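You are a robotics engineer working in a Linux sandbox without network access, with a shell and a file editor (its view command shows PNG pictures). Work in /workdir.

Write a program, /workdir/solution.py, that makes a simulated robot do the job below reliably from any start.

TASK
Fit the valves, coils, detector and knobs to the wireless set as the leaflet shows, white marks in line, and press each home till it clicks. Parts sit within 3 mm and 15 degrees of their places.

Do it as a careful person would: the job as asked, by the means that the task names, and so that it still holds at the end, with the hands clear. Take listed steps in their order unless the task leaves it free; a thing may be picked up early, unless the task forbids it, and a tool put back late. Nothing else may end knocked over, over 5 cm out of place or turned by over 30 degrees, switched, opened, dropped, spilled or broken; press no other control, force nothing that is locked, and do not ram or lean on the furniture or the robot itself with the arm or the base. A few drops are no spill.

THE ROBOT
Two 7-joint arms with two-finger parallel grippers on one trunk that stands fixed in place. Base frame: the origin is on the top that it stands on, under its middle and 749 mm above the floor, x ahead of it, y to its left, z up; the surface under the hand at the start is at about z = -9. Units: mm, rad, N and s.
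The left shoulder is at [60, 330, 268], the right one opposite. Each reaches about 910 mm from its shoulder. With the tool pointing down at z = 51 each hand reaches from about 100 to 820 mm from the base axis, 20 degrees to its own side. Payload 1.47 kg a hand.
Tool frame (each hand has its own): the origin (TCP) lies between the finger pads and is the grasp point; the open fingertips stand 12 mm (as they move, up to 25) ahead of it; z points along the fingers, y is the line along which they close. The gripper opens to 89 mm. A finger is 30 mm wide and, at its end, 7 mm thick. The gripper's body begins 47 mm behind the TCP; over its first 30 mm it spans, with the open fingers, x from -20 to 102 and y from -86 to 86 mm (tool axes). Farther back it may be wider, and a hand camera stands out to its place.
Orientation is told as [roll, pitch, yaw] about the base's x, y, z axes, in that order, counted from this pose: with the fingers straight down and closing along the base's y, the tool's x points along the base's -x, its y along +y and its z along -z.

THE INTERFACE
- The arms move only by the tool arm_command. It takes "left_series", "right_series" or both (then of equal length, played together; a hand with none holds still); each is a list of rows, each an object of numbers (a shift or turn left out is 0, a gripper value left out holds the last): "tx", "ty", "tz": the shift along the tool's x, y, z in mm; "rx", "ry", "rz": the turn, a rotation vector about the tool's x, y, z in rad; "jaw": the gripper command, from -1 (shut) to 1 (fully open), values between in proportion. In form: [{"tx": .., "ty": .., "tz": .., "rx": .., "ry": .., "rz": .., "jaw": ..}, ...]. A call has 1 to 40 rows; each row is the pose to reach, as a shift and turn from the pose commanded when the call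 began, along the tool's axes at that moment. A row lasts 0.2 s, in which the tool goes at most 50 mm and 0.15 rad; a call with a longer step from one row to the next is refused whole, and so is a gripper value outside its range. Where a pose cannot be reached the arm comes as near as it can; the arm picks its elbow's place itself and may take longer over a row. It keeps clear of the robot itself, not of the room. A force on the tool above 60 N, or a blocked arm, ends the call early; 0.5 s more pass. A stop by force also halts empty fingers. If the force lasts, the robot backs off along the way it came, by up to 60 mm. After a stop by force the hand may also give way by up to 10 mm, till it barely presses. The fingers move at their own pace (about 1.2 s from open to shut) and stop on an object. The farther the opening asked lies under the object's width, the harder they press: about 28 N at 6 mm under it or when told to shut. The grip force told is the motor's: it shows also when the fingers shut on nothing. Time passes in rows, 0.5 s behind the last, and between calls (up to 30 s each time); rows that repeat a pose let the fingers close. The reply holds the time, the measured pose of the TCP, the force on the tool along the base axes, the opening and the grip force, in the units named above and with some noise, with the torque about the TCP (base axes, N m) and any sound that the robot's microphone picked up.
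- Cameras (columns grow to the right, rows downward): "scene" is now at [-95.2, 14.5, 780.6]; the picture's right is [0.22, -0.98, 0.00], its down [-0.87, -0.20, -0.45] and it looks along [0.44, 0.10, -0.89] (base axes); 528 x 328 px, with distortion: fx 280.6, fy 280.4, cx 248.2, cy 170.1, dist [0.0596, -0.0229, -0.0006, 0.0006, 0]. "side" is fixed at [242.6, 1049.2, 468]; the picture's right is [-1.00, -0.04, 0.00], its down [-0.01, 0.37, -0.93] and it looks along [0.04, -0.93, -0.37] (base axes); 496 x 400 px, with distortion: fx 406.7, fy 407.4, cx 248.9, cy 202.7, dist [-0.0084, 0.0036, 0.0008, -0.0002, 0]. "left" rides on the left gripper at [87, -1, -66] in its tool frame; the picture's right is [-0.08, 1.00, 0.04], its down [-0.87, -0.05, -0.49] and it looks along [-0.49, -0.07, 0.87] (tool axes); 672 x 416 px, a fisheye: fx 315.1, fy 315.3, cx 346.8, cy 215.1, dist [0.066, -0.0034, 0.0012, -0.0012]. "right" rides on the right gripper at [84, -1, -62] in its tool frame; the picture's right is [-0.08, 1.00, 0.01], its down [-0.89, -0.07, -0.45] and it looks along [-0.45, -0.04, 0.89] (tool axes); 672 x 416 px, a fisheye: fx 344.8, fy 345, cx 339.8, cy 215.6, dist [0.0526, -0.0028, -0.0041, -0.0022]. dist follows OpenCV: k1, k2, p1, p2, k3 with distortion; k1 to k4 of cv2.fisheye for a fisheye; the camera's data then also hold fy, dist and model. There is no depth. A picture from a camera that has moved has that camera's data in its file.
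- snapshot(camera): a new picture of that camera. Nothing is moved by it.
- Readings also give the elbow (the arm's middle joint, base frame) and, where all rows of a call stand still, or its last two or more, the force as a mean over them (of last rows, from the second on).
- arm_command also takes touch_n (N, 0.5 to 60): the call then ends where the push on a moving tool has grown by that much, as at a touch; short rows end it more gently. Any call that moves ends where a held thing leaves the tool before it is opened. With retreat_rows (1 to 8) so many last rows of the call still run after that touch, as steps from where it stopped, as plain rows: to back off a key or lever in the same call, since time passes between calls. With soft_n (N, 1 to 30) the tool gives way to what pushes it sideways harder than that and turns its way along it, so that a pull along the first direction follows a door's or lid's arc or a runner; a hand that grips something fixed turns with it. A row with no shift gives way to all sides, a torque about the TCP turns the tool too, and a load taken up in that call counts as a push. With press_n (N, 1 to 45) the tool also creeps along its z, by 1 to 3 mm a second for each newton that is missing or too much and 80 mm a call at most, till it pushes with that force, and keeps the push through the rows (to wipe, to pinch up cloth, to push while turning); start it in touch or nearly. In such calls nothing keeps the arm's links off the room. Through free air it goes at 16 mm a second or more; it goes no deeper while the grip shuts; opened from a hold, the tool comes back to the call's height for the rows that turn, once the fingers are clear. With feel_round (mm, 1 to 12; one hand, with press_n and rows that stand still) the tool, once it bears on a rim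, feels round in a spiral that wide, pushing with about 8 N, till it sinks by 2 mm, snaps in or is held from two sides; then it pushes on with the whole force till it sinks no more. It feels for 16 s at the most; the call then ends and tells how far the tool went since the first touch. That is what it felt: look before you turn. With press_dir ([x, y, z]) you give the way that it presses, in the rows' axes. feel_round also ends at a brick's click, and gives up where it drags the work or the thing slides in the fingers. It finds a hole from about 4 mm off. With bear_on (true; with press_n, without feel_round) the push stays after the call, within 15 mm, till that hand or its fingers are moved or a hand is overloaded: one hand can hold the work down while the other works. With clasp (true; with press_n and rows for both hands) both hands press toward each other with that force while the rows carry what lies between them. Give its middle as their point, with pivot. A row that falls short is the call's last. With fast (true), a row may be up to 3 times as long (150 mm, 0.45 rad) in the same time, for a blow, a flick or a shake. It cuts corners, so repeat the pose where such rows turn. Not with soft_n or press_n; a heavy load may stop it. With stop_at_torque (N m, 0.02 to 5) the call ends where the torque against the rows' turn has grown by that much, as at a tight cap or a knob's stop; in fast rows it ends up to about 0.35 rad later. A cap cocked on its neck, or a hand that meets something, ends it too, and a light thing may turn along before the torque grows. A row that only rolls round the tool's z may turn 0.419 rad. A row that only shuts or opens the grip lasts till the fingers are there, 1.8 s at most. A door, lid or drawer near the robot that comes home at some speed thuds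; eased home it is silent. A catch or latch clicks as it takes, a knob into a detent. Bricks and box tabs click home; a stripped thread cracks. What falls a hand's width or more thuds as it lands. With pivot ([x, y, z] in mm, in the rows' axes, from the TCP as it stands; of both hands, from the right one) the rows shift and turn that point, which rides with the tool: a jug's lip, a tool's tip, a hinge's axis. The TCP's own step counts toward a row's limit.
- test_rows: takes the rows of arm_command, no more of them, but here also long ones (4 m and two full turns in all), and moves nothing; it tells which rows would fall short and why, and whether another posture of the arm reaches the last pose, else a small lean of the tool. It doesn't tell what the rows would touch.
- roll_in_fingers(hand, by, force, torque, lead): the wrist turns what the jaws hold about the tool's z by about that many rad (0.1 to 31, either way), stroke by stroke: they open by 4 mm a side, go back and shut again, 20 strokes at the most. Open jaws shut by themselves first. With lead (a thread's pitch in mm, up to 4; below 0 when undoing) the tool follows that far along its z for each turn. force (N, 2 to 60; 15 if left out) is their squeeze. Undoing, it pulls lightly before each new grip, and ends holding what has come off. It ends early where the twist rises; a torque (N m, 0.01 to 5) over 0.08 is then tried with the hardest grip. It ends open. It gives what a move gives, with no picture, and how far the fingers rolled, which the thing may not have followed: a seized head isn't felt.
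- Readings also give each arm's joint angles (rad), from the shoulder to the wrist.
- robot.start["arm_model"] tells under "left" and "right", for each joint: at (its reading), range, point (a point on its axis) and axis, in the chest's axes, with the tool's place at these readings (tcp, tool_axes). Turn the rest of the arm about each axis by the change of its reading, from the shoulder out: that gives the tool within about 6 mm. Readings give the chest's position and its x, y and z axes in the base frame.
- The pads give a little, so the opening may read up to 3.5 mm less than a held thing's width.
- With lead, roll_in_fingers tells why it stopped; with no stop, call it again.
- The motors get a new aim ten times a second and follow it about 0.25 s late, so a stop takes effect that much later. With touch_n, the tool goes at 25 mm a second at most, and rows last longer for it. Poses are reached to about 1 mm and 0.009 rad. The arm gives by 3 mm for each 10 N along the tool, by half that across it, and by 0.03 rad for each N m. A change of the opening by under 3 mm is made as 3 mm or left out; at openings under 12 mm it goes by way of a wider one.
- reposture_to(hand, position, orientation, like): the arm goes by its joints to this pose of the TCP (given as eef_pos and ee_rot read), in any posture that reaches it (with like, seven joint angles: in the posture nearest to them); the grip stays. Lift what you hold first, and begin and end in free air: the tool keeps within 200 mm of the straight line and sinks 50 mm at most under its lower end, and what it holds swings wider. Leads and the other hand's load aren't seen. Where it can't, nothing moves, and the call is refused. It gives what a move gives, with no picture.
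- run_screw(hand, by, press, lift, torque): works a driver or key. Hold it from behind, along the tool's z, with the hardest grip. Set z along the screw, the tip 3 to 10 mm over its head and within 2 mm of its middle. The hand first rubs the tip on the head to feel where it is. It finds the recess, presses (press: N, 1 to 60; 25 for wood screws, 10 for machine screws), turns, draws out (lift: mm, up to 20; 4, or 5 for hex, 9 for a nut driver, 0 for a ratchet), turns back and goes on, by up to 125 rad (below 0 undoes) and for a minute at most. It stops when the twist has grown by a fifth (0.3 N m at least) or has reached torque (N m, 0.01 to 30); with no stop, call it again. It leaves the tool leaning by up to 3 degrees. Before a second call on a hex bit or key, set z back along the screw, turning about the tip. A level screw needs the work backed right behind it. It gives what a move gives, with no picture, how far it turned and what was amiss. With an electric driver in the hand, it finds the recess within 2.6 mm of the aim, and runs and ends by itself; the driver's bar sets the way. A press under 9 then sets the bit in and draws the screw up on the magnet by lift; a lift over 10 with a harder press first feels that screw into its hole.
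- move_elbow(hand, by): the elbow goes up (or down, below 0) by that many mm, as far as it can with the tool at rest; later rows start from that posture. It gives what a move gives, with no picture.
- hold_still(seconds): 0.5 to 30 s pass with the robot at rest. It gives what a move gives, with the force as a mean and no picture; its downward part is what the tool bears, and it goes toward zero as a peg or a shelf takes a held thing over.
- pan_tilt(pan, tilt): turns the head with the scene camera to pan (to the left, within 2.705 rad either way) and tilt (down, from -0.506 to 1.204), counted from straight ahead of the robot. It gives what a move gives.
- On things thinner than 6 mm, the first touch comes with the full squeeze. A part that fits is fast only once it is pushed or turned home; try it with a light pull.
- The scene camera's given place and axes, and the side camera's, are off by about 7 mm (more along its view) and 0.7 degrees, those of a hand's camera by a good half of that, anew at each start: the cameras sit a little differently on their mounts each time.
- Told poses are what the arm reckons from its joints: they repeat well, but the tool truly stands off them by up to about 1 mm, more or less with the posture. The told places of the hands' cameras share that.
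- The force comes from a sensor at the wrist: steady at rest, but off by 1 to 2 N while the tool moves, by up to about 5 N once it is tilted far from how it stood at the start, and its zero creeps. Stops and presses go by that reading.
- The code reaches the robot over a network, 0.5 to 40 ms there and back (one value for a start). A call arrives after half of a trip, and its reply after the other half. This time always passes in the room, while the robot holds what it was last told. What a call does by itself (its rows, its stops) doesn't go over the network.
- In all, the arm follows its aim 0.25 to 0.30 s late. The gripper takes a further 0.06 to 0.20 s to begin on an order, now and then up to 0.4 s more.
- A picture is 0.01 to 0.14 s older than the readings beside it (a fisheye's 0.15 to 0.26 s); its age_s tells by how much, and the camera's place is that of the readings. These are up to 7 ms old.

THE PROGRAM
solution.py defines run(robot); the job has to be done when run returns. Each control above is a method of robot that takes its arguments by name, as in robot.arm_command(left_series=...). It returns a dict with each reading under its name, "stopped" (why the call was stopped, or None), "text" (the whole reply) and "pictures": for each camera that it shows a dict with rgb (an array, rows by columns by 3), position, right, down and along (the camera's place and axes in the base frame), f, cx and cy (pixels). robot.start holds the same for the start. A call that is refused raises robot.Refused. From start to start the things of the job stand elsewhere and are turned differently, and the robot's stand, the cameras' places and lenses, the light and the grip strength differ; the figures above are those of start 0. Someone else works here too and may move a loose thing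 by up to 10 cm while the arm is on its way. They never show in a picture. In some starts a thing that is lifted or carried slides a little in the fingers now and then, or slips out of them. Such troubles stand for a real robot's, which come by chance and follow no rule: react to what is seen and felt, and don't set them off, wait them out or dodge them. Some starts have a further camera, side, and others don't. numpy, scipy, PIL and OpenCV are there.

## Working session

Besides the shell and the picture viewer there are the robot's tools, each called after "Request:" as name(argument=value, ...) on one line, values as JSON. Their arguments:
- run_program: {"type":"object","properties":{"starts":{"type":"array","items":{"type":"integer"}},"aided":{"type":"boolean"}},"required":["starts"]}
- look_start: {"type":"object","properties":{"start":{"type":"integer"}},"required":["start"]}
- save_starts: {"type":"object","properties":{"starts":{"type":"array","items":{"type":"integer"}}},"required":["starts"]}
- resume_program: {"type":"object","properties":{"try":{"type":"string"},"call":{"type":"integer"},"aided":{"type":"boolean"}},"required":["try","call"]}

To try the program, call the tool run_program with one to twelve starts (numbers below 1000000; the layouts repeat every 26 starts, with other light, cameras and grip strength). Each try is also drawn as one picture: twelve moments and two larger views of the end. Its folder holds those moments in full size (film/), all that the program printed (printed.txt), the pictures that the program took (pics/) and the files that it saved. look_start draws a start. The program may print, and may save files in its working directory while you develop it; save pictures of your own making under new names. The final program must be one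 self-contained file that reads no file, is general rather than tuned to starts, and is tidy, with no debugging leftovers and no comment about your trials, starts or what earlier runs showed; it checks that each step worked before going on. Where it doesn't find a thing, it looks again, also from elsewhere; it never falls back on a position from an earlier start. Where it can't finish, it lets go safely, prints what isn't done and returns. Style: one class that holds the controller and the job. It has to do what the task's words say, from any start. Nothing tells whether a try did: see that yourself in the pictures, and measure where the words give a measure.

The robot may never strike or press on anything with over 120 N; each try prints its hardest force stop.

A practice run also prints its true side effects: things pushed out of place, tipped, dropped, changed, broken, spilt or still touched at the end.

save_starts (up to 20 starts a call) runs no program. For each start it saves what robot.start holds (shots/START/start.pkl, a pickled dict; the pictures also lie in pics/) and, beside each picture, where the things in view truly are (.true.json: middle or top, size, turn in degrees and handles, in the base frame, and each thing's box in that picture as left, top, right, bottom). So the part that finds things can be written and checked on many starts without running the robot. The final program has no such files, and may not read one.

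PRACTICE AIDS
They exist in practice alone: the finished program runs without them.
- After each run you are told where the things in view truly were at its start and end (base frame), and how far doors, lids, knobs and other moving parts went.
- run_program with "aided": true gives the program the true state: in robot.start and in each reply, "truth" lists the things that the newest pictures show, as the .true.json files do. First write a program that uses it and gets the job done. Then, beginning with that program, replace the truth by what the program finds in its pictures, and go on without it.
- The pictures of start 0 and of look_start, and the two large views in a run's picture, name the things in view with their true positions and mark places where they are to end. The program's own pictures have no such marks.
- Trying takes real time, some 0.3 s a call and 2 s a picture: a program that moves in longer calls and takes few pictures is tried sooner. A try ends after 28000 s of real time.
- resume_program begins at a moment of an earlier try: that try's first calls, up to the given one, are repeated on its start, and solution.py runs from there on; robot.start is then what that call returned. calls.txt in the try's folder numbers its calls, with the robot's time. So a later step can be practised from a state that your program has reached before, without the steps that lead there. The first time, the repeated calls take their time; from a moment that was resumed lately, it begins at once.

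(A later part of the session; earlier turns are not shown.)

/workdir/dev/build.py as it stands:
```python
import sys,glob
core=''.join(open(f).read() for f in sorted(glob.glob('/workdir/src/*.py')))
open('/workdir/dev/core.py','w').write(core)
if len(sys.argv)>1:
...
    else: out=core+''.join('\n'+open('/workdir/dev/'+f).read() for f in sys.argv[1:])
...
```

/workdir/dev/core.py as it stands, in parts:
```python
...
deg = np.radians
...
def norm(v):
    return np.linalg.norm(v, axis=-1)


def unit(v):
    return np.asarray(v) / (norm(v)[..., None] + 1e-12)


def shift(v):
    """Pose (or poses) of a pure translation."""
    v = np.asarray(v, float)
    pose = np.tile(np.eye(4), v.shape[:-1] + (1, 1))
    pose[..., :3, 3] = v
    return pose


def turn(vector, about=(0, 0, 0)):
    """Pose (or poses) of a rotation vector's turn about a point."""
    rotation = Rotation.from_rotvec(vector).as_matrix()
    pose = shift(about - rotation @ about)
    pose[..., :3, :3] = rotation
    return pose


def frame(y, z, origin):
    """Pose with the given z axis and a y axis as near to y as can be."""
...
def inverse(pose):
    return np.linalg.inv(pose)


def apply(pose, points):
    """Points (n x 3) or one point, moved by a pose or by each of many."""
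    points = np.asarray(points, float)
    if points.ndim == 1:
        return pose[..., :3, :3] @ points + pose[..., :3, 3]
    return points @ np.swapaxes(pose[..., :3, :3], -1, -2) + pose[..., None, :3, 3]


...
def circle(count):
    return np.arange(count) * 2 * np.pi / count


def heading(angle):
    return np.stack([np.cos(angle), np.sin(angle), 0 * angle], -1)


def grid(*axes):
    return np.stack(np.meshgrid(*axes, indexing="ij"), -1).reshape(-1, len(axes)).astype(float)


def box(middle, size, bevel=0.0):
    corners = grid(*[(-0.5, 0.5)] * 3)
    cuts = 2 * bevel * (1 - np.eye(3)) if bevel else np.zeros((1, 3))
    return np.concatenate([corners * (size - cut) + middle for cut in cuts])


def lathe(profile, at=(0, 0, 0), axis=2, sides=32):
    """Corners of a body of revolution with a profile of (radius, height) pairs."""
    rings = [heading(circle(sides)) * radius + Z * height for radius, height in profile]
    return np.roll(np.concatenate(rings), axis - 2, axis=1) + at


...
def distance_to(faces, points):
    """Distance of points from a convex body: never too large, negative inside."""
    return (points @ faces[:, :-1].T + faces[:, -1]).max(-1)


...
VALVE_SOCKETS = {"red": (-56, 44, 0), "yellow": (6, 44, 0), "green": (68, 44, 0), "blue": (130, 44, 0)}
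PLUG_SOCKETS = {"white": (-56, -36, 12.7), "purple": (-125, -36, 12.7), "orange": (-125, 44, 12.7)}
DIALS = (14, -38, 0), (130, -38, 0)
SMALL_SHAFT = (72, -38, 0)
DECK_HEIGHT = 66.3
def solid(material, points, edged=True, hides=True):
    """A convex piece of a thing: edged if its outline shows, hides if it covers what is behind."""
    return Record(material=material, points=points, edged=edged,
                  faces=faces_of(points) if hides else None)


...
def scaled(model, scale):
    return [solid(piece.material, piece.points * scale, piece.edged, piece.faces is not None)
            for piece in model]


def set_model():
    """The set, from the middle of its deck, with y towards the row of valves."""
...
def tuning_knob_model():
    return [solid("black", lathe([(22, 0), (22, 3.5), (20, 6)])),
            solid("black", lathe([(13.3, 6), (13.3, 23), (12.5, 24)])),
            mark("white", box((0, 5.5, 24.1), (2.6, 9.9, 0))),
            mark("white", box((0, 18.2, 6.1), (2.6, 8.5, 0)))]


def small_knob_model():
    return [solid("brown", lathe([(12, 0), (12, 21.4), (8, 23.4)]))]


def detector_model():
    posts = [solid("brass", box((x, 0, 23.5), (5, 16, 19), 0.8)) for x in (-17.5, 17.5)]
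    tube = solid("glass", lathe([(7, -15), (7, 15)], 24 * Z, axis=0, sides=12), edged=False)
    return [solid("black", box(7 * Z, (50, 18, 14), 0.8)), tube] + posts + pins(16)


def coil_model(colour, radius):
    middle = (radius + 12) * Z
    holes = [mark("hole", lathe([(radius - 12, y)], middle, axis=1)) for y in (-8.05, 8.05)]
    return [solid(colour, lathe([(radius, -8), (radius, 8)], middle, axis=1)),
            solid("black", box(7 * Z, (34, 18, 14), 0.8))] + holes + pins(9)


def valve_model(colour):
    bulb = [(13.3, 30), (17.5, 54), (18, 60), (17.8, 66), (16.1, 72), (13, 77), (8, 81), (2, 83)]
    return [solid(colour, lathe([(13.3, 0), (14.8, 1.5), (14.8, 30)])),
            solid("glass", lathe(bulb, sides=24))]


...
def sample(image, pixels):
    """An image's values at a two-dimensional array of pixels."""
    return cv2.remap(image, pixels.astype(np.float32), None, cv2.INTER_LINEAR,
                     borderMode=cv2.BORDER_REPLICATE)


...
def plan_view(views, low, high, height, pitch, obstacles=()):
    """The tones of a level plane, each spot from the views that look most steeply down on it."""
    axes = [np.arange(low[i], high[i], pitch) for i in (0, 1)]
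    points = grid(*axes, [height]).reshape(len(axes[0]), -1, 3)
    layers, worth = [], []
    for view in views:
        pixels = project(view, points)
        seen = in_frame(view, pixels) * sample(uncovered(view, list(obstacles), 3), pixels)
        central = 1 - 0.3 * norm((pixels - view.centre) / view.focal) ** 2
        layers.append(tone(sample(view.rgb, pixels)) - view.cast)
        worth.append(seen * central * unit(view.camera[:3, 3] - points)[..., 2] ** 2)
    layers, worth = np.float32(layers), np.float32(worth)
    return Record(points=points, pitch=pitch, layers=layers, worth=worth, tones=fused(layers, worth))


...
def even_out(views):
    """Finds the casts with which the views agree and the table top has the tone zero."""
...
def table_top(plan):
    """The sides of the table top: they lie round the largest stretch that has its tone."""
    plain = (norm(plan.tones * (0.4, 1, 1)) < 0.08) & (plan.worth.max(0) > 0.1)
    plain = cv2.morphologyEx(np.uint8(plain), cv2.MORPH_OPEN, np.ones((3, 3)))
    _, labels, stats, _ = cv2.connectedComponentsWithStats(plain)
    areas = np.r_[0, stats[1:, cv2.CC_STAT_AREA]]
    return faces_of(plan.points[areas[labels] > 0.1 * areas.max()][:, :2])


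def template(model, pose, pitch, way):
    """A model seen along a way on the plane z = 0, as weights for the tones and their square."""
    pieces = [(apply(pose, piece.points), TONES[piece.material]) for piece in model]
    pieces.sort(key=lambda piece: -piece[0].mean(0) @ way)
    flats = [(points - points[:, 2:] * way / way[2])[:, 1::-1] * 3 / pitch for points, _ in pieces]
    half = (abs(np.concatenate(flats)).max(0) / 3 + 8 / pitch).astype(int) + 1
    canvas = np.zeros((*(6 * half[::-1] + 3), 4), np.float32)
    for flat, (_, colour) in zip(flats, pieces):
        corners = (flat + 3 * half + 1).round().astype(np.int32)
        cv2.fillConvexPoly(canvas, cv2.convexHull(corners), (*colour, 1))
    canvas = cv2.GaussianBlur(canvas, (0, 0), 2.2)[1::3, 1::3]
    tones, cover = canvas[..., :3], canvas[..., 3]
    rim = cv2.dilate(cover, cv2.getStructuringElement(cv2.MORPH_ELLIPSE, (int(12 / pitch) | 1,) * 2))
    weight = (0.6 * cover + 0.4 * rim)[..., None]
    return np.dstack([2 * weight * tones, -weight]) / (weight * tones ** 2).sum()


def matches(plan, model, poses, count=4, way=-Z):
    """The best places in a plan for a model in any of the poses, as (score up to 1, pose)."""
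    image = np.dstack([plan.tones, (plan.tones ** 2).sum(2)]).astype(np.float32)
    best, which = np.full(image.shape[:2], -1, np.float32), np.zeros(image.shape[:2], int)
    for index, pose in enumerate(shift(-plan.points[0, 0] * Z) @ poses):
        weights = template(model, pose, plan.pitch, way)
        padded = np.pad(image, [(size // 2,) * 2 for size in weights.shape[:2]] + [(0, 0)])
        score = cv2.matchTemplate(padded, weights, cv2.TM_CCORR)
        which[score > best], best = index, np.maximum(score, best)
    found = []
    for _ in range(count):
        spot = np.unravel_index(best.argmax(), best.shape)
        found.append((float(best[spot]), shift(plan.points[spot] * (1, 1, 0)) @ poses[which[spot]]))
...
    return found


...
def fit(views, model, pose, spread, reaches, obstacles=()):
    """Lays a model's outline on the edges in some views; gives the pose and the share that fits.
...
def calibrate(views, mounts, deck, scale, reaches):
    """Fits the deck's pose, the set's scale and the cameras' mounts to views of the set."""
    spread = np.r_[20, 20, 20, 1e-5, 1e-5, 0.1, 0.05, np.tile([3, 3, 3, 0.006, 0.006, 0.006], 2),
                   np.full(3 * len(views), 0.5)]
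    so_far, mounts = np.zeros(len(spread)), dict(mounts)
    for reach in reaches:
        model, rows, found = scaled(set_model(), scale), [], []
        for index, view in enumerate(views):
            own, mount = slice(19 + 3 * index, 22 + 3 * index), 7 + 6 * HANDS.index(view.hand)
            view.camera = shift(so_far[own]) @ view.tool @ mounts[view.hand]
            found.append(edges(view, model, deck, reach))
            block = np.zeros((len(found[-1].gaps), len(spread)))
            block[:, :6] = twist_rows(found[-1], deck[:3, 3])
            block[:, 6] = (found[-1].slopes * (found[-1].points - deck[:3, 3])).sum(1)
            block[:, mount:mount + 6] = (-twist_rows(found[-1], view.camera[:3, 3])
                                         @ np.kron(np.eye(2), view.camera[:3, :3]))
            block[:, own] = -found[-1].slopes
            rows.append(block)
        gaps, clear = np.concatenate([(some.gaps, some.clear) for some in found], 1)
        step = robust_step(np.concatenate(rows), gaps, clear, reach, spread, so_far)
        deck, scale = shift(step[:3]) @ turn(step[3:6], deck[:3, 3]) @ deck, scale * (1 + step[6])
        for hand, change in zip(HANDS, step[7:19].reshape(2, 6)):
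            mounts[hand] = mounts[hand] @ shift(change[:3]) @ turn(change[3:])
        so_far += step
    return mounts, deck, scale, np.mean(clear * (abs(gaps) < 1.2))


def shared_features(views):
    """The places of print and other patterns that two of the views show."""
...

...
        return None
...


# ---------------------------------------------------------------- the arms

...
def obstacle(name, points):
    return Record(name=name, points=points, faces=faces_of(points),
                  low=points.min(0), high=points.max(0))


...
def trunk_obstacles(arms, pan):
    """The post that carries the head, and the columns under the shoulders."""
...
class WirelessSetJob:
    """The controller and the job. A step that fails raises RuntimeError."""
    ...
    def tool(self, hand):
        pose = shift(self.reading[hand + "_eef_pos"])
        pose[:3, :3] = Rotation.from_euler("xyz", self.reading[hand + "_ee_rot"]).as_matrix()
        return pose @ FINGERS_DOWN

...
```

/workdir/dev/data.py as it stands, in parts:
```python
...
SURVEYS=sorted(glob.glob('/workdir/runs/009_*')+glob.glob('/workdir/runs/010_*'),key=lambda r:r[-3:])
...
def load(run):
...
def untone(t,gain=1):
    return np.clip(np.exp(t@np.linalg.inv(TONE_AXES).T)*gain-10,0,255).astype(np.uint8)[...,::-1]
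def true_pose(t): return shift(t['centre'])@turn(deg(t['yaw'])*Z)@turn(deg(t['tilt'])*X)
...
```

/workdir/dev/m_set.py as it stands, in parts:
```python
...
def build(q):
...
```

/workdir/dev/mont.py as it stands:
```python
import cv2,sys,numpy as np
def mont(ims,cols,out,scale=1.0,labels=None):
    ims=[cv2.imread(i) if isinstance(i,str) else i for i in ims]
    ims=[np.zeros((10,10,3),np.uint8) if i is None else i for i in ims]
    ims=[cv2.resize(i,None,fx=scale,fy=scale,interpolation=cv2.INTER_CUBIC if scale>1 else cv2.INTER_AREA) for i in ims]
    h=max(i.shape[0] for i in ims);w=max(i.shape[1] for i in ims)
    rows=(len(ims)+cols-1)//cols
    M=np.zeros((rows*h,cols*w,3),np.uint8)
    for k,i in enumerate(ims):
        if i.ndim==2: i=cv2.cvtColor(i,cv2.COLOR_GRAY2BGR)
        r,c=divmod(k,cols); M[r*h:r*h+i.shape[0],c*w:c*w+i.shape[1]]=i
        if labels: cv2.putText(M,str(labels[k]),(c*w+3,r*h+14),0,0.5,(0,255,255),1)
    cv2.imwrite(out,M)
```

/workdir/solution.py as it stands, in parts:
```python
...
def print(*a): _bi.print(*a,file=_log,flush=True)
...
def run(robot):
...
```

View /workdir/v/a.png

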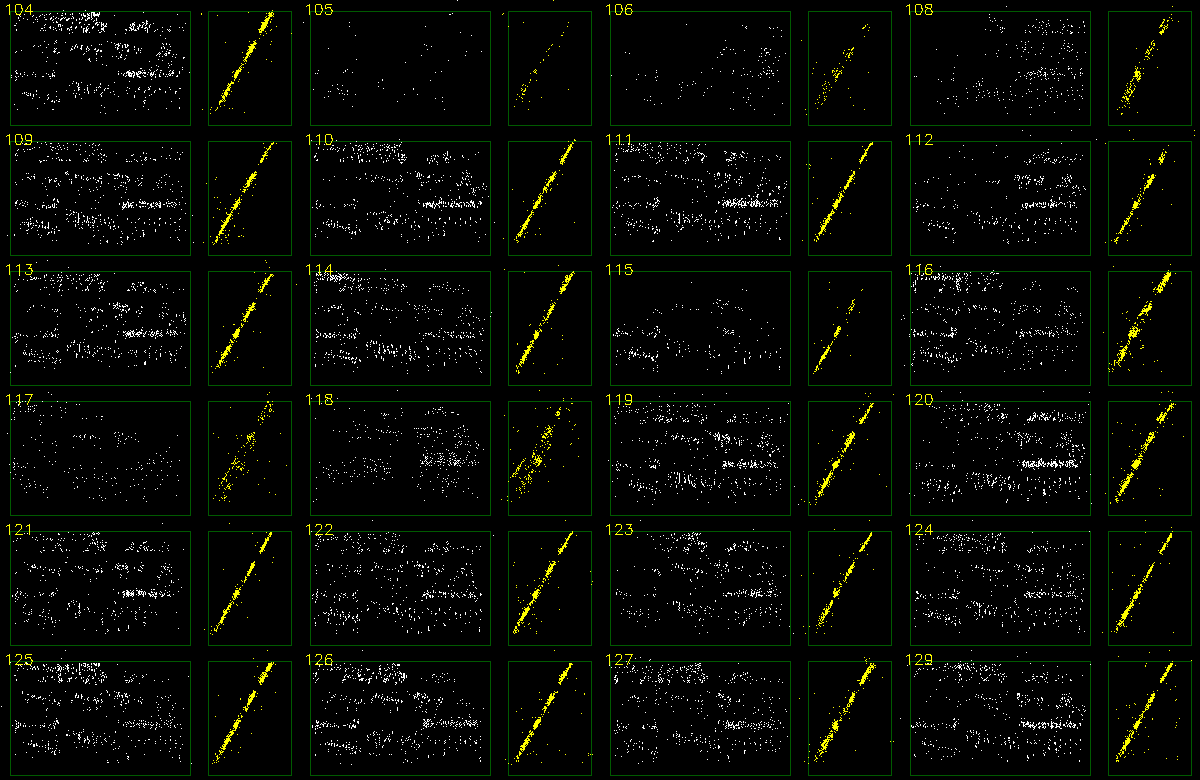

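```bash
cd /workdir && cat >> src/b1_things.py <<'EOF'
def resting(hull, tilt, turns, height=0.0):
    """Poses in which a thing rests at a height, so tilted, with its middle over the origin."""
    tipped = turn(deg(tilt) * X)
    points = apply(tipped, hull)
    foot = np.r_[(points.min(0) + points.max(0))[:2] / 2, points[:, 2].min() - height]
    return turn(np.outer(turns, Z)) @ shift(-foot) @ tipped


def make_thing(name, model, scale, rests, **more):
    model = scaled(model, scale)
    points = np.concatenate([piece.points for piece in model])
    outward = unit(grid(*[(-1, -0.4, 0, 0.4, 1)] * 3))
    hull = points[np.unique((points @ outward.T).argmax(0))]
    return Record(name=name, model=model, hull=hull, middle=(hull.min(0) + hull.max(0)) / 2,
                  rests=[resting(hull, *rest) for rest in rests], pose=None, **more)


def make_blocks(scale):
    turns = circle(30) / 2
    return [make_thing("valve block", [solid("wood", box(0, (125, 130, 12)))], scale, [(0, turns)]),
            make_thing("coil block", [solid("wood", box(0, (150, 80, 20)))], scale,
                       [(0, turns), (90, turns)])]


def make_parts(scale):
    """The parts in the leaflet's order, each with its seat on the deck and its width in a grip."""
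    def part(kind, name, model, rests, seat, width):
        return make_thing(f"{name} {kind}", model, scale, rests, kind=kind, fitted=False,
                          seat=shift(scale * np.array(seat)), width=scale * width)

    upright = [(0, [0])]
    plug_rests = [(90, circle(24)), (0, circle(12) / 2, 8 * scale)]
    parts = [part("knob", "tuning", tuning_knob_model(), upright, at, 27) for at in DIALS]
    parts.append(part("knob", "small", small_knob_model(), upright, SMALL_SHAFT, 24))
    parts.append(part("detector", "crystal", detector_model(), plug_rests, PLUG_SOCKETS["white"], 40))
    parts += [part("coil", colour, coil_model(colour, radius), plug_rests, PLUG_SOCKETS[colour], 2 * radius)
              for colour, radius in (("purple", 23), ("orange", 29))]
    return parts + [part("valve", colour, valve_model(colour), [(87, circle(24))] + upright, at, 36)
                    for colour, at in VALVE_SOCKETS.items()]


EOF
python3 - <<'EOF'
s=open('/workdir/src/b2_vision.py').read()
s=s.replace("        best[norm(plan.points - plan.points[spot]) < 25] = -1","        best[norm(plan.points - plan.points[spot]) < 0.5 * plan.pitch * min(weights.shape[:2])] = -1")
s+='''def leaflet_shape(features, table):
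    """The wedge that the leaflet's stand fills, from the features that lie on its leaning board."""
    points, lean = features[abs(features[:, 2] - table - 165) < 135] - table * Z, np.tan(deg(30))
    backs = heading(circle(720))
    depths = np.round((backs @ points.T - lean * points[:, 2]) / 5)
    counts = [np.unique(row, return_counts=True) for row in depths]
    best = np.argmax([count.max(initial=0) for _, count in counts])
    if counts[best][1].max(initial=0) < 40:
        return None
    depth = counts[best][0][counts[best][1].argmax()]
    stand = frame(backs[best], Z, table * Z)
    board = points[abs(depths[best] - depth) <= 1] @ stand[:3, :3]
    board = board[cKDTree(board).query(board, 4)[0][:, -1] < 30]
    left, right = np.percentile(board[:, 0], (0.3, 99.7))
    width = max((right - left) / 0.92, 750 - (right - left))
    wedge = box((0, 0.229, 0.32), (1, 0.458, 0.64)) * (width, min(width, 460), min(width, 460))
    front = (left + right) / 2, np.median(board[:, 1] - lean * board[:, 2]), 0
    return apply(stand, wedge[(wedge[:, 1] > 1) | (wedge[:, 2] < 1)] + front)


'''
open('/workdir/src/b2_vision.py','w').write(s)
EOF
cat > src/f_look.py <<'EOF'
    # ------------------------------------------------------------ finding things

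    def calibrate(self, views, deck, scale, reaches):
        """Takes over the deck's pose, the scale and the cameras' mounts if the views bear them out."""
        mounts, deck, scale, share = calibrate(views, self.mount, deck, scale, reaches)
        if share > 0.6:
            self.mount, self.deck, self.scale = mounts, deck, scale
            self.table = deck[2, 3] - DECK_HEIGHT * scale
        for view in views:
            view.camera = view.tool @ self.mount[view.hand]
        return share > 0.6

    def find_set(self):
        plan = plan_view(self.views, (0, -750), (950, 750), self.table + 70, 5)
        plan.tones[distance_to(self.top, plan.points[..., :2]) > 10] = 0
        poses = shift((self.table + DECK_HEIGHT) * Z) @ turn(np.outer(circle(90), Z))
        found = [(score, pose, scale) for scale in (0.96, 1.04)
                 for score, pose in matches(plan, scaled(set_model(), scale), poses, 10)]
        found.sort(key=lambda match: -match[0])
        return any(self.calibrate(self.views, pose @ turn(flip * Z), scale, (10, 8, 6, 4, 3, 2))
                   for flip in (0, np.pi) for _, pose, scale in found)

    def fixed_furniture(self):
        """The set with what stands out of its deck, and the leaflet."""
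        shapes = [box(-DECK_HEIGHT / 2 * Z, (350, 180, DECK_HEIGHT))]
        shapes += [piece.points for piece in set_model() if piece.faces is not None]
        shapes += [lathe([(3, 0), (3, 14.3)], at, sides=6) for at in (*DIALS, SMALL_SHAFT)]
        found = [obstacle("set", apply(self.deck, self.scale * shape)) for shape in shapes]
        leaflet = leaflet_shape(shared_features(self.views), self.table)
        return found + ([] if leaflet is None else [obstacle("leaflet", leaflet)])

    def sightings(self, thing, plan, views, covers, way=-Z):
        """Where a plan and the views behind it show a thing, as (belief up to 1, pose)."""
        found = []
        for poses in thing.rests:
            for score, pose in matches(plan, thing.model, shift(plan.floor * Z) @ poses, 4, way):
                if score > 0.15:
                    spot = np.unravel_index(norm(plan.points - apply(pose, thing.middle)).argmin(),
                                            plan.points.shape[:2])
                    best = [views[i] for i in np.argsort(-plan.worth[:, spot[0], spot[1]])[:4]]
                    pose, share = fit(best, thing.model, pose, (8, 8, 1.5, 0.04, 0.04, 0.3),
                                      (8, 6, 4, 3, 2), covers)
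                    found.append((share * np.sqrt(score), pose))
        return found

    def table_plan(self, views, low, high, floor, pitch, covers):
        plan = plan_view(views, low, high, floor + 15, pitch, covers)
        plan.tones[distance_to(self.top, plan.points[..., :2]) > 5] = 0
        plan.floor = floor
        return plan

    def find_all(self, things, least=0.3):
        """Gives each thing the place in the survey that shows it best and is not taken."""
        covers = trunk_obstacles(self.arms, self.reading["head pan, tilt"][0])
        covers += [thing for thing in self.furniture if thing.name in ("set", "leaflet")]
        plan = self.table_plan(self.views, (-60, -820), (1020, 820), self.table, 3, covers)
        found = [(belief, thing, pose) for thing in things
                 for belief, pose in self.sightings(thing, plan, self.views, covers)]
        for belief, thing, pose in sorted(found, key=lambda sighting: -sighting[0]):
            taken = any(norm(apply(part.pose, part.middle) - apply(pose, thing.middle)) < 25
                        for part in self.parts if part.pose is not None)
            thing.dbg = getattr(thing, 'dbg', []) + [(belief, apply(pose, thing.middle), taken)]  # DEV
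            if belief > least and thing.pose is None and not taken:
                thing.pose = pose
        self.plan = plan

EOF
cat >> dev/data.py <<'EOF'
def offline_job(D):
    st=dict(D.start); R=Record(start=st,snapshot=lambda camera:st); j=WirelessSetJob(R); j.views=[v for v in D.views if v.tag=='survey']; return j
EOF
cat > dev/t4.py <<'EOF'
from data import *
def one(run):
    D=load(run); j=offline_job(D); t0=time.time(); even_out(j.views); j.top=table_top(plan_view(j.views,(-50,-900),(1150,900),0,10))
    ok=j.find_set(); t1=time.time(); ok2=j.calibrate([v for v in D.views if v.tag in('survey','set')],j.deck,j.scale,(5,3,2,2))
    pickle.dump((j.mount,j.deck,j.scale,j.top),open(run+'/cal.pk','wb'))
    j.furniture=j.fixed_furniture(); t2=time.time(); t=D.truth['leaflet']; L=apply(inverse(true_pose(t)),j.furniture[-1].points); h=np.array(t['size'])/2
    B=make_blocks(j.scale); j.parts=make_parts(j.scale); j.find_all(B+j.parts); o=[]
    for p in B+j.parts:
        T=[np.array(t['centre']) for k,t in D.truth.items() if k.startswith(p.name)]
        if not T: o.append('?'); continue
        good=max([b for b,c,tk in p.dbg if min(norm(c-x) for x in T)<12]+[0]); bad=max([b for b,c,tk in p.dbg if min(norm(c-x) for x in T)>=12 and not tk]+[0])
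        e=99 if p.pose is None else min(norm(apply(p.pose,p.middle)-x) for x in T)
        o.append(f"{good*100:.0f}/{bad*100:.0f}"+(f"[{p.name} {e:.0f}]" if e>4 else ''))
    return f"{run[-3:]} {int(ok)}{int(ok2)} leaf{np.r_[-L.min(0)-h,L.max(0)-h].round().astype(int)[[0,3,1,4,5]]} {' '.join(o)} t {t1-t0:.0f} {t2-t1:.0f} {time.time()-t2:.0f}"
for l in Pool(2).imap(one,[r for r in SURVEYS if len(sys.argv)<2 or r[-3:] in sys.argv]): print(l,flush=True)
EOF
python3 - <<'EOF'
s=open('/workdir/src/b2_vision.py').read()
s=s.replace('''    for view in views:
        view.camera = view.tool @ mounts[view.hand]
    return mounts''','    return mounts')
open('/workdir/src/b2_vision.py','w').write(s)
open('/workdir/dev/build.py','w').write('''import sys,glob
core=''.join(open(f).read() for f in sorted(glob.glob('/workdir/src/*.py')))
open('/workdir/dev/core.py','w').write(core)
if len(sys.argv)>1:
    if sys.argv[1]=='final': out=''.join(l for l in core.splitlines(True) if not l.rstrip().endswith('# DEV'))
    else: out=core+''.join('\\n'+open('/workdir/dev/'+f).read() for f in sys.argv[1:])
    open('/workdir/solution.py','w').write(out)
''')
EOF
python3 dev/build.py; cd dev; export OMP_NUM_THREADS=1; python3 t4.py
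```

```text
104 11 leaf[4 2 5 1 7] 80/12 57/8 70/10 70/10 69/33 54/21[crystal detector 7] 69/17 69/17 51/25 0/20[yellow valve 99] 29/36[green valve 54] 57/57 t 3 5 14
105 11 leaf[5 4 5 1 9] 0/26[valve block 99] 59/11 60/17 60/17[tuning knob 99] 0/38[small knob 742] 0/27[crystal detector 99] 0/12[purple coil 99] 0/12[orange coil 99] 55/38 50/38 45/38 40/29[blue valve 5] t 8 3 14
106 11 leaf[-43   6   6 -21 -21] 90/23 74/9 62/18 62/18 0/39[small knob 366] 78/16 44/14[purple coil 10] 0/16[orange coil 99] 57/37 59/42 0/55[green valve 50] 59/43 t 14 3 14multiprocessing.pool.RemoteTraceback: 
"""
Traceback (most recent call last):
ValueError: not enough values to unpack (expected 2, got 0)

During handling of the above exception, another exception occurred:

Traceback (most recent call last):
  File "/workdir/dev/t4.py", line 4, in one
    ok=j.find_set(); t1=time.time(); ok2=j.calibrate([v for v in D.views if v.tag in('survey','set')],j.deck,j.scale,(5,3,2,2))
                                         ~~~~~~~~~~~^^^^^^^^^^^^^^^^^^^^^^^^^^^^^^^^^^^^^^^^^^^^^^^^^^^^^^^^^^^^^^^^^^^^^^^^^^^
  File "/workdir/dev/core.py", line 939, in calibrate
    mounts, deck, scale, share = calibrate(views, self.mount, deck, scale, reaches)
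                                 ~~~~~~~~~^^^^^^^^^^^^^^^^^^^^^^^^^^^^^^^^^^^^^^^^^
  File "/workdir/dev/core.py", line 502, in calibrate
    found.append(edges(view, model, deck, reach))
                 ~~~~~^^^^^^^^^^^^^^^^^^^^^^^^^^
  File "/workdir/dev/core.py", line 438, in edges
    points, tangents, pieces = outline(view, model, pose, obstacles, 6 * reach)
                               ~~~~~~~^^^^^^^^^^^^^^^^^^^^^^^^^^^^^^^^^^^^^^^^^
  File "/workdir/dev/core.py", line 406, in outline
    eye = apply(inverse(pose), view.camera[:3, 3])
                ~~~~~~~^^^^^^
  File "/workdir/dev/core.py", line 61, in inverse
    return np.linalg.inv(pose)
           ~~~~~~~~~~~~~^^^^^^
numpy.linalg.LinAlgError: 0-dimensional array given. Array must be at least two-dimensional
"""

The above exception was the direct cause of the following exception:

Traceback (most recent call last):
  File "/workdir/dev/t4.py", line 15, in <module>
    for l in Pool(2).imap(one,[r for r in SURVEYS if len(sys.argv)<2 or r[-3:] in sys.argv]): print(l,flush=True)
             ~~~~~~~~~~~~^^^^^^^^^^^^^^^^^^^^^^^^^^^^^^^^^^^^^^^^^^^^^^^^^^^^^^^^^^^^^^^^^^^
numpy.linalg.LinAlgError: 0-dimensional array given. Array must be at least two-dimensional
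```

```bash
cd /workdir/dev && cat > t5.py <<'EOF'
from data import *
ims=[]
for run in [r for r in SURVEYS if r[-3:] in sys.argv]:
    D=load(run); j=offline_job(D); even_out(j.views); j.top=table_top(plan_view(j.views,(-50,-900),(1150,900),0,10))
    P=plan_view(j.views,(-60,-820),(1020,820),65,3); P.tones[distance_to(j.top,P.points[...,:2])>10]=0; ims.append(untone(P.tones,140)[::-1,::-1].copy())
    if j.find_set():
        j.furniture=j.fixed_furniture(); j.find_all([]); P=j.plan
    ims.append(untone(P.tones,140)[::-1,::-1].copy())
mont(ims,4,'../v/a.png',.8)
EOF
python3 t5.py 104 105 106 108
```

```text
(no output)
```

View /workdir/v/a.png

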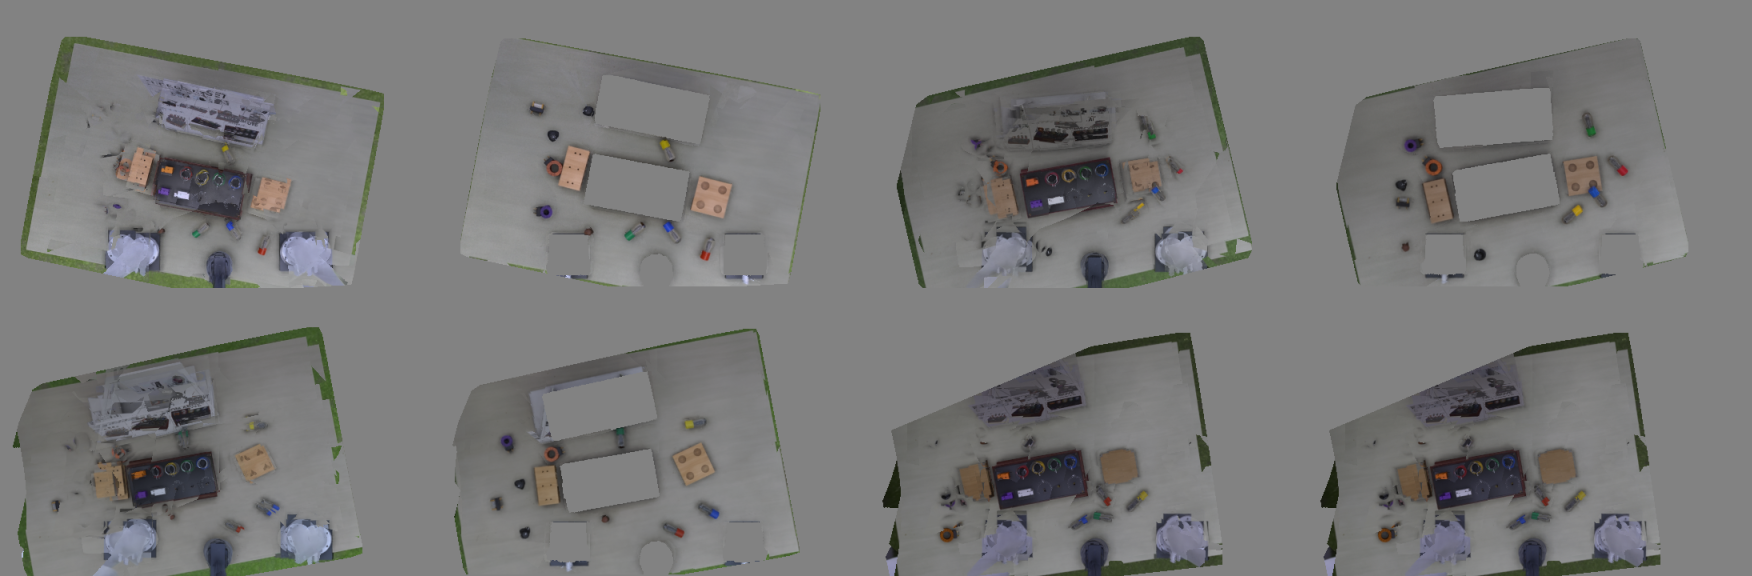

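```bash
cd /workdir && cat > dev/ed.py <<'EOF'
import glob
def sub(a,b,count=1):
    hits=[f for f in glob.glob('/workdir/src/*.py') if a in open(f).read()]
    n=sum(open(f).read().count(a) for f in hits)
    assert n==count or (count==0 and n),(n,a)
    for f in hits: s=open(f).read(); open(f,'w').write(s.replace(a,b))
def swap(name,text):
    """replace a whole def (function or method) by text"""
    import re
    ind='    ' if text.startswith('    ') or name.startswith('.') else ''; name=name.lstrip('.')
    for f in glob.glob('/workdir/src/*.py'):
        s=open(f).read(); m=re.search(r'^%sdef %s\(.*?(?=\n+(?:^%s\S|^\S|\Z))'%(ind,name,ind),s,re.S|re.M)
        if m:
            rest=s[m.end():]
            open(f,'w').write(s[:m.start()]+(text.rstrip('\n')+rest if text else rest.lstrip('\n'))); return
    raise KeyError(name)
EOF
cd dev; python3 - <<'EOF'
from ed import *
sub("(norm(plan.tones * (0.4, 1, 1)) < 0.08)","(norm(plan.tones * (0.15, 1, 1)) < 0.11)")
sub('''    return np.dstack([2 * weight * tones, -weight]) / (weight * tones ** 2).sum()''','''    tones[..., 0] -= np.average(tones[..., :1], weights=weight)
    return np.dstack([2 * weight * tones, -weight]) / (weight * tones ** 2).sum()''')
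sub('''        score = cv2.matchTemplate(padded, weights, cv2.TM_CCORR)
''','''        shade = cv2.matchTemplate(padded[..., 0], weights[..., 3], cv2.TM_CCORR)
        score = cv2.matchTemplate(padded, weights, cv2.TM_CCORR) - shade ** 2 / weights[..., 3].sum()
''')
swap('table_plan','''    def table_plan(self, views, low, high, floor, pitch, covers=(), above=15):
        """A plan of what lies on a floor of that height, with the light on the table made even."""
        plan = plan_view(views, low, high, floor + above, pitch, covers)
        plan.floor = floor
        plan.seen = (plan.worth.max(0) > 0.1) & (distance_to(self.top, plan.points[..., :2]) < 5)
        tones = plan.tones
        for slack in (0.4, 0.25, 0.15, 0.12):
            bare = np.float32(plan.seen * np.exp(-norm(tones / (slack, 0.1, 0.1)) ** 2))[..., None]
            sums = np.dstack([bare * plan.tones, bare])
            for _ in range(3):
                sums = cv2.blur(sums, (int(80 / pitch) | 1,) * 2)
            tones = plan.tones - sums[..., :3] / (sums[..., 3:] + 1e-4)
        plan.tones = tones * plan.seen[..., None]
        return plan
''')
sub('''        plan = plan_view(self.views, (0, -750), (950, 750), self.table + 70, 5)
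        plan.tones[distance_to(self.top, plan.points[..., :2]) > 10] = 0
''','''        plan = self.table_plan(self.views, (0, -750), (950, 750), self.table, 5, above=70)
''')
sub('''    board = board[cKDTree(board).query(board, 4)[0][:, -1] < 30]
    left, right = np.percentile(board[:, 0], (0.3, 99.7))
    width = max((right - left) / 0.92, 750 - (right - left))''','''    board = board[cKDTree(board).query(board, 4)[0][:, -1] < 50]
    left, right = np.sort(board[:, 0])[[1, -2]]
    width = max((right - left) / 0.93, 780 - (right - left))''')
EOF
sed -i "s/    j.furniture=j.fixed_furniture(); t2/    j.views=[v for v in D.views if v.tag in(None,'survey','set')]; even_out(j.views)\n    for v in j.views: v.camera=v.tool@j.mount[v.hand]\n    j.furniture=j.fixed_furniture(); t2/" t4.py
python3 build.py; export OMP_NUM_THREADS=1; python3 t4.py
```

```text
multiprocessing.pool.RemoteTraceback: 
"""
Traceback (most recent call last):
ValueError: not enough values to unpack (expected 2, got 0)

During handling of the above exception, another exception occurred:

Traceback (most recent call last):
  File "/workdir/dev/t4.py", line 4, in one
    ok=j.find_set(); t1=time.time(); ok2=j.calibrate([v for v in D.views if v.tag in('survey','set')],j.deck,j.scale,(5,3,2,2))
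                                         ~~~~~~~~~~~^^^^^^^^^^^^^^^^^^^^^^^^^^^^^^^^^^^^^^^^^^^^^^^^^^^^^^^^^^^^^^^^^^^^^^^^^^^
  File "/workdir/dev/core.py", line 941, in calibrate
    mounts, deck, scale, share = calibrate(views, self.mount, deck, scale, reaches)
                                 ~~~~~~~~~^^^^^^^^^^^^^^^^^^^^^^^^^^^^^^^^^^^^^^^^^
  File "/workdir/dev/core.py", line 504, in calibrate
    found.append(edges(view, model, deck, reach))
                 ~~~~~^^^^^^^^^^^^^^^^^^^^^^^^^^
  File "/workdir/dev/core.py", line 440, in edges
    points, tangents, pieces = outline(view, model, pose, obstacles, 6 * reach)
                               ~~~~~~~^^^^^^^^^^^^^^^^^^^^^^^^^^^^^^^^^^^^^^^^^
  File "/workdir/dev/core.py", line 408, in outline
    eye = apply(inverse(pose), view.camera[:3, 3])
                ~~~~~~~^^^^^^
  File "/workdir/dev/core.py", line 61, in inverse
    return np.linalg.inv(pose)
           ~~~~~~~~~~~~~^^^^^^
numpy.linalg.LinAlgError: 0-dimensional array given. Array must be at least two-dimensional
"""

The above exception was the direct cause of the following exception:

Traceback (most recent call last):
  File "/workdir/dev/t4.py", line 17, in <module>
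    for l in Pool(2).imap(one,[r for r in SURVEYS if len(sys.argv)<2 or r[-3:] in sys.argv]): print(l,flush=True)
             ~~~~~~~~~~~~^^^^^^^^^^^^^^^^^^^^^^^^^^^^^^^^^^^^^^^^^^^^^^^^^^^^^^^^^^^^^^^^^^^
numpy.linalg.LinAlgError: 0-dimensional array given. Array must be at least two-dimensional
```

```bash
cd /workdir/dev; python3 - <<'EOF'
from ed import *
sub('''    weight = (0.6 * cover + 0.4 * rim)[..., None]
    tones[..., 0] -= np.average(tones[..., :1], weights=weight)
    return np.dstack([2 * weight * tones, -weight]) / (weight * tones ** 2).sum()''','''    weight = (cover + rim) / (cover + rim).sum()
    tones[..., 0] -= (weight * tones[..., 0]).sum()
    return tones, weight''')
sub("as weights for the tones and their square.","as tones and how much each of them counts.")
sub('''    image = np.dstack([plan.tones, (plan.tones ** 2).sum(2)]).astype(np.float32)
''','''    def swept(layer, kernel):
        return cv2.filter2D(layer, -1, kernel, borderType=cv2.BORDER_CONSTANT)

    image = cv2.GaussianBlur(np.float32(plan.tones), (0, 0), 0.6)
    squares = (image ** 2).sum(2)
''')
sub('''        weights = template(model, pose, plan.pitch, way)
        padded = np.pad(image, [(size // 2,) * 2 for size in weights.shape[:2]] + [(0, 0)])
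        shade = cv2.matchTemplate(padded[..., 0], weights[..., 3], cv2.TM_CCORR)
        score = cv2.matchTemplate(padded, weights, cv2.TM_CCORR) - shade ** 2 / weights[..., 3].sum()
''','''        tones, weight = template(model, pose, plan.pitch, way)
        common = sum(swept(image[..., i], weight * tones[..., i]) for i in range(3))
        contrast = swept(squares, weight) - swept(image[..., 0], weight) ** 2
        score = 2 * common / (contrast + (weight * norm(tones) ** 2).sum())
''')
sub("min(weights.shape[:2])","min(weight.shape)")
EOF
sed -i "s/ok=j.find_set(); t1=time.time(); /ok=j.find_set(); t1=time.time()\n    if not ok: return run+' NO SET'\n    /" t4.py
python3 build.py; export OMP_NUM_THREADS=1; python3 t4.py 2>&1 | tail -30
```

```text
104 11 leaf[14  5  4  7 16] 89/18 74/13 70/0 70/0 84/37 57/24[crystal detector 7] 83/20 80/28 58/42 58/58[yellow valve 54] 54/39 60/62[blue valve 54] t 4 9 16
105 11 leaf[ 6 13  5  5 15] 0/33[valve block 13] 79/25 64/16 64/16 90/38 85/24 61/17 87/21 67/41 62/45 67/43 43/32[blue valve 5] t 4 6 16
106 11 leaf[ 4 21  7  6 16] 95/18 86/26 60/0 60/0 86/40 84/20 83/19 84/16 63/40 62/43 54/71[green valve 49] 65/45 t 4 6 15
108 11 leaf[ 6  8  6  3 13] 86/19 89/33 66/23 66/23 87/35 75/21 88/18 85/16 66/45 73/43[yellow valve 4] 72/43 76/49[blue valve 4] t 4 4 15
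109 11 leaf[ 5  6  2  2 11] 92/20 93/44 62/0 62/0 88/33 78/23 78/35 89/16 55/28 64/48 52/42 54/44 t 4 9 16
110 11 leaf[14 12  6 11 19] 83/6 81/19 60/22 60/22 87/26 54/29[crystal detector 7] 81/35 90/23 66/42 67/46 61/44 63/53 t 4 6 16
111 11 leaf[23  8  5 11 23] 87/17 83/23 72/25 72/25 88/42 85/25 85/16 93/24 76/47 70/47 62/42 69/44 t 4 7 16
112 11 leaf[6 1 3 0 9] 75/18 ? 65/15 65/15 88/39 82/31 81/14 88/14 52/44[red valve 4] 62/42 53/42 0/21[blue valve 99] t 4 7 17
113 11 leaf[ 7  6  6  3 11] 90/20 88/43 60/0 60/0 89/38 76/17 83/23 93/24 62/41 65/39 62/43 64/46 t 4 7 17
114 11 leaf[5 3 3 3 9] 85/8 81/28 64/22 64/22 89/10 75/23 87/40 84/23 66/50 62/44 75/47 65/47 t 4 6 17
115 11 leaf[ 9 -6  6 -2  5] 85/13 83/33 66/0 66/0 84/36 76/22 89/22 86/21 58/42 54/38 63/43 69/46 t 4 8 17
116 11 leaf[24 -1 19  5 15] 76/20[valve block 5] 90/47 65/0 65/0 84/26 61/24[crystal detector 6] 86/27 86/19 61/62[red valve 51] 59/40[yellow valve 5] 50/34 69/44[blue valve 4] t 4 7 17
117 11 leaf[10  1  3  1 11] 65/16 81/18 60/27 60/27 93/49 83/24 88/17 90/18 76/46 66/40 57/45 60/42[blue valve 6] t 4 6 17
118 11 leaf[10  6  6  5 13] 89/16 89/32 72/11 72/11 87/38 82/22 89/19 92/20 61/47 57/42 56/41 56/46 t 4 7 17
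119 11 leaf[10  9  4  5 17] 86/12 86/22 60/17 60/17 91/22 77/20 87/25 91/25 62/49 69/42 67/43 73/44 t 4 7 17
120 11 leaf[ 2 18  5  7 16] ? 75/21 72/14 72/14 87/9 57/29[crystal detector 7] 81/17 87/19 58/42 61/49 55/61[green valve 53] 55/49 t 4 9 17
121 11 leaf[11  2  5  3 11] 88/21 91/37 66/27 66/27 89/27 81/31 82/19 68/20[orange coil 4] 84/47 76/44 68/41 74/42 t 4 10 18
122 11 leaf[11  1  3  2 12] 79/13 87/36 63/0 63/0 91/46 57/27[crystal detector 5] 84/24 91/21 52/43 52/45 42/25[green valve 6] 52/43 t 4 7 17
123 11 leaf[ 2  9  7  4 10] 63/11 95/44 64/0 64/0 80/48 77/24 91/26 92/26 48/31[red valve 4] 64/52 61/46 69/46 t 4 6 17
124 11 leaf[12 12  5  9 18] 76/10 84/35 63/0 63/0 91/45 52/20[crystal detector 7] 85/25 85/19 61/45 59/43 65/41 62/43 t 4 7 17
125 11 leaf[13 -1  3  2 11] 92/18 82/61 66/18 66/18 91/42 56/24[crystal detector 6] 79/23 87/24 60/44 64/44 66/43 67/52 t 4 7 16
126 11 leaf[ 7  6  5  3 12] 92/18 91/22 61/22 61/22 90/46 84/24 80/20 90/25 64/66[red valve 57] 65/48 65/43 60/43 t 4 6 17
127 11 leaf[ 8 10  4  6 14] ? 88/66 63/20 63/20 85/24 80/25 88/24 83/33 56/50 52/44 46/38[green valve 7] 57/47 t 4 6 16
129 11 leaf[12  5  4  7 14] 86/12 91/15 61/0 61/0 83/41 60/30[crystal detector 7] 88/20 91/17 52/43 53/42 57/45 58/45 t 4 6 17
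```

```bash
cd /workdir/dev; cat >> data.py <<'EOF'
def cal_job(run,tags=(None,'survey','set')):
    D=load(run); j=offline_job(D); j.mount,j.deck,j.scale,j.top=pickle.load(open(run+'/cal.pk','rb')); j.table=j.deck[2,3]-DECK_HEIGHT*j.scale
    for v in D.views: v.camera=v.tool@j.mount[v.hand]
    j.views=[v for v in D.views if v.tag in tags]; even_out(j.views); j.parts=make_parts(j.scale)
    if not os.path.exists(run+'/furn.pk'): pickle.dump(j.fixed_furniture(),open(run+'/furn.pk','wb'))
    j.furniture=pickle.load(open(run+'/furn.pk','rb'))
    return D,j
EOF
cat > t6.py <<'EOF'
from data import *
def one(run):
    D,j=cal_job(run); j.find_all([]); P=j.plan; o={}
    for p in j.parts[1:]:
        t=D.truth[p.name]; g=grid(np.arange(-60,61.),np.arange(-60,61.),[0]); w=apply(shift(t['centre'])@turn(deg(t['yaw'])*Z),g).reshape(121,121,3)
        o[p.name+('up' if p.kind=='valve' and t['tilt']<10 else '')]=sample(np.float32(P.tones),((w-P.points[0,0])/3)[...,1::-1])
    return o
R=Pool(2).map(one,SURVEYS); A=[];B=[]
parts=make_parts(1.)
for p,k,r in [(p,p.name,0) for p in parts[1:]]+[(parts[-1],'blue valveup',1)]:
    m=np.mean([x[k] for x in R if k in x],0); A.append(untone(m,150)); t=template(p.model,shift(-15*Z)@p.rests[r][0],3,-Z); t=t[0]-t[0][0,0]
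    t=cv2.resize(t,None,fx=3,fy=3); B.append(untone(np.pad(t,[((121-s)//2,)*2 for s in t.shape[:2]]+[(0,0)]),150))
    if k in('green valve','crystal detector','small knob','tuning knob'): print(k,'axis',*[f"{y}:{m[60,60+y]}" for y in {'green valve':(27,5,-5,-15,-25,-35,-45),'crystal detector':(22,16,4,-13,-26)}.get(k,(0,8,17,26))],'across',m[60:90:4,45,0])
    elif 'valve' in k: print(k,m[60,87])
    else: print(k,m[60+int(p.width/2-6),48],m[60,48])
mont(A+B,10,'../v/a.png',1.4)
EOF
OMP_NUM_THREADS=1 python3 t6.py
```

```text
tuning knob axis 0:[-0.56 -0.03 -0.14] 8:[-0.41 -0.03 -0.13] 17:[-0.73 -0.01 -0.07] 26:[-0.14 -0.   -0.01] across [-1.   -0.99 -0.91 -0.65 -0.39 -0.22 -0.12 -0.05]
small knob axis 0:[-0.51  0.27  0.24] 8:[-0.56  0.27  0.24] 17:[-0.21  0.02  0.02] 26:[-0.07  0.    0.  ] across [-0.34 -0.3  -0.22 -0.15 -0.12 -0.08 -0.05 -0.03]
crystal detector axis 22:[-0.2  0.   0. ] 16:[-0.35 -0.   -0.01] 4:[-0.78 -0.03 -0.14] -13:[-0.05 -0.02 -0.1 ] -26:[-0.17 -0.    0.  ] across [-0.03 -0.05 -0.06 -0.1  -0.2  -0.32 -0.3  -0.2 ]
purple coil [-0.47  0.23 -0.54] [-0.99  0.01 -0.09]
orange coil [-0.36  0.41  0.6 ] [-0.65  0.01 -0.01]
red valve [-0.51  0.87  0.44]
yellow valve [-0.21  0.1   1.23]
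green valve axis 27:[-0.51 -0.74 -0.01] 5:[-0.34 -0.05 -0.11] -5:[-0.32 -0.03 -0.11] -15:[-0.34 -0.02 -0.09] -25:[-0.32 -0.01 -0.08] -35:[-0.43  0.03 -0.  ] -45:[-0.18  0.01  0.  ] across [-0.34 -0.29 -0.22 -0.25 -0.2  -0.14 -0.09 -0.06]
blue valve [-0.41 -0.42 -0.93]
blue valveup [-0.19  0.18  0.26]
```

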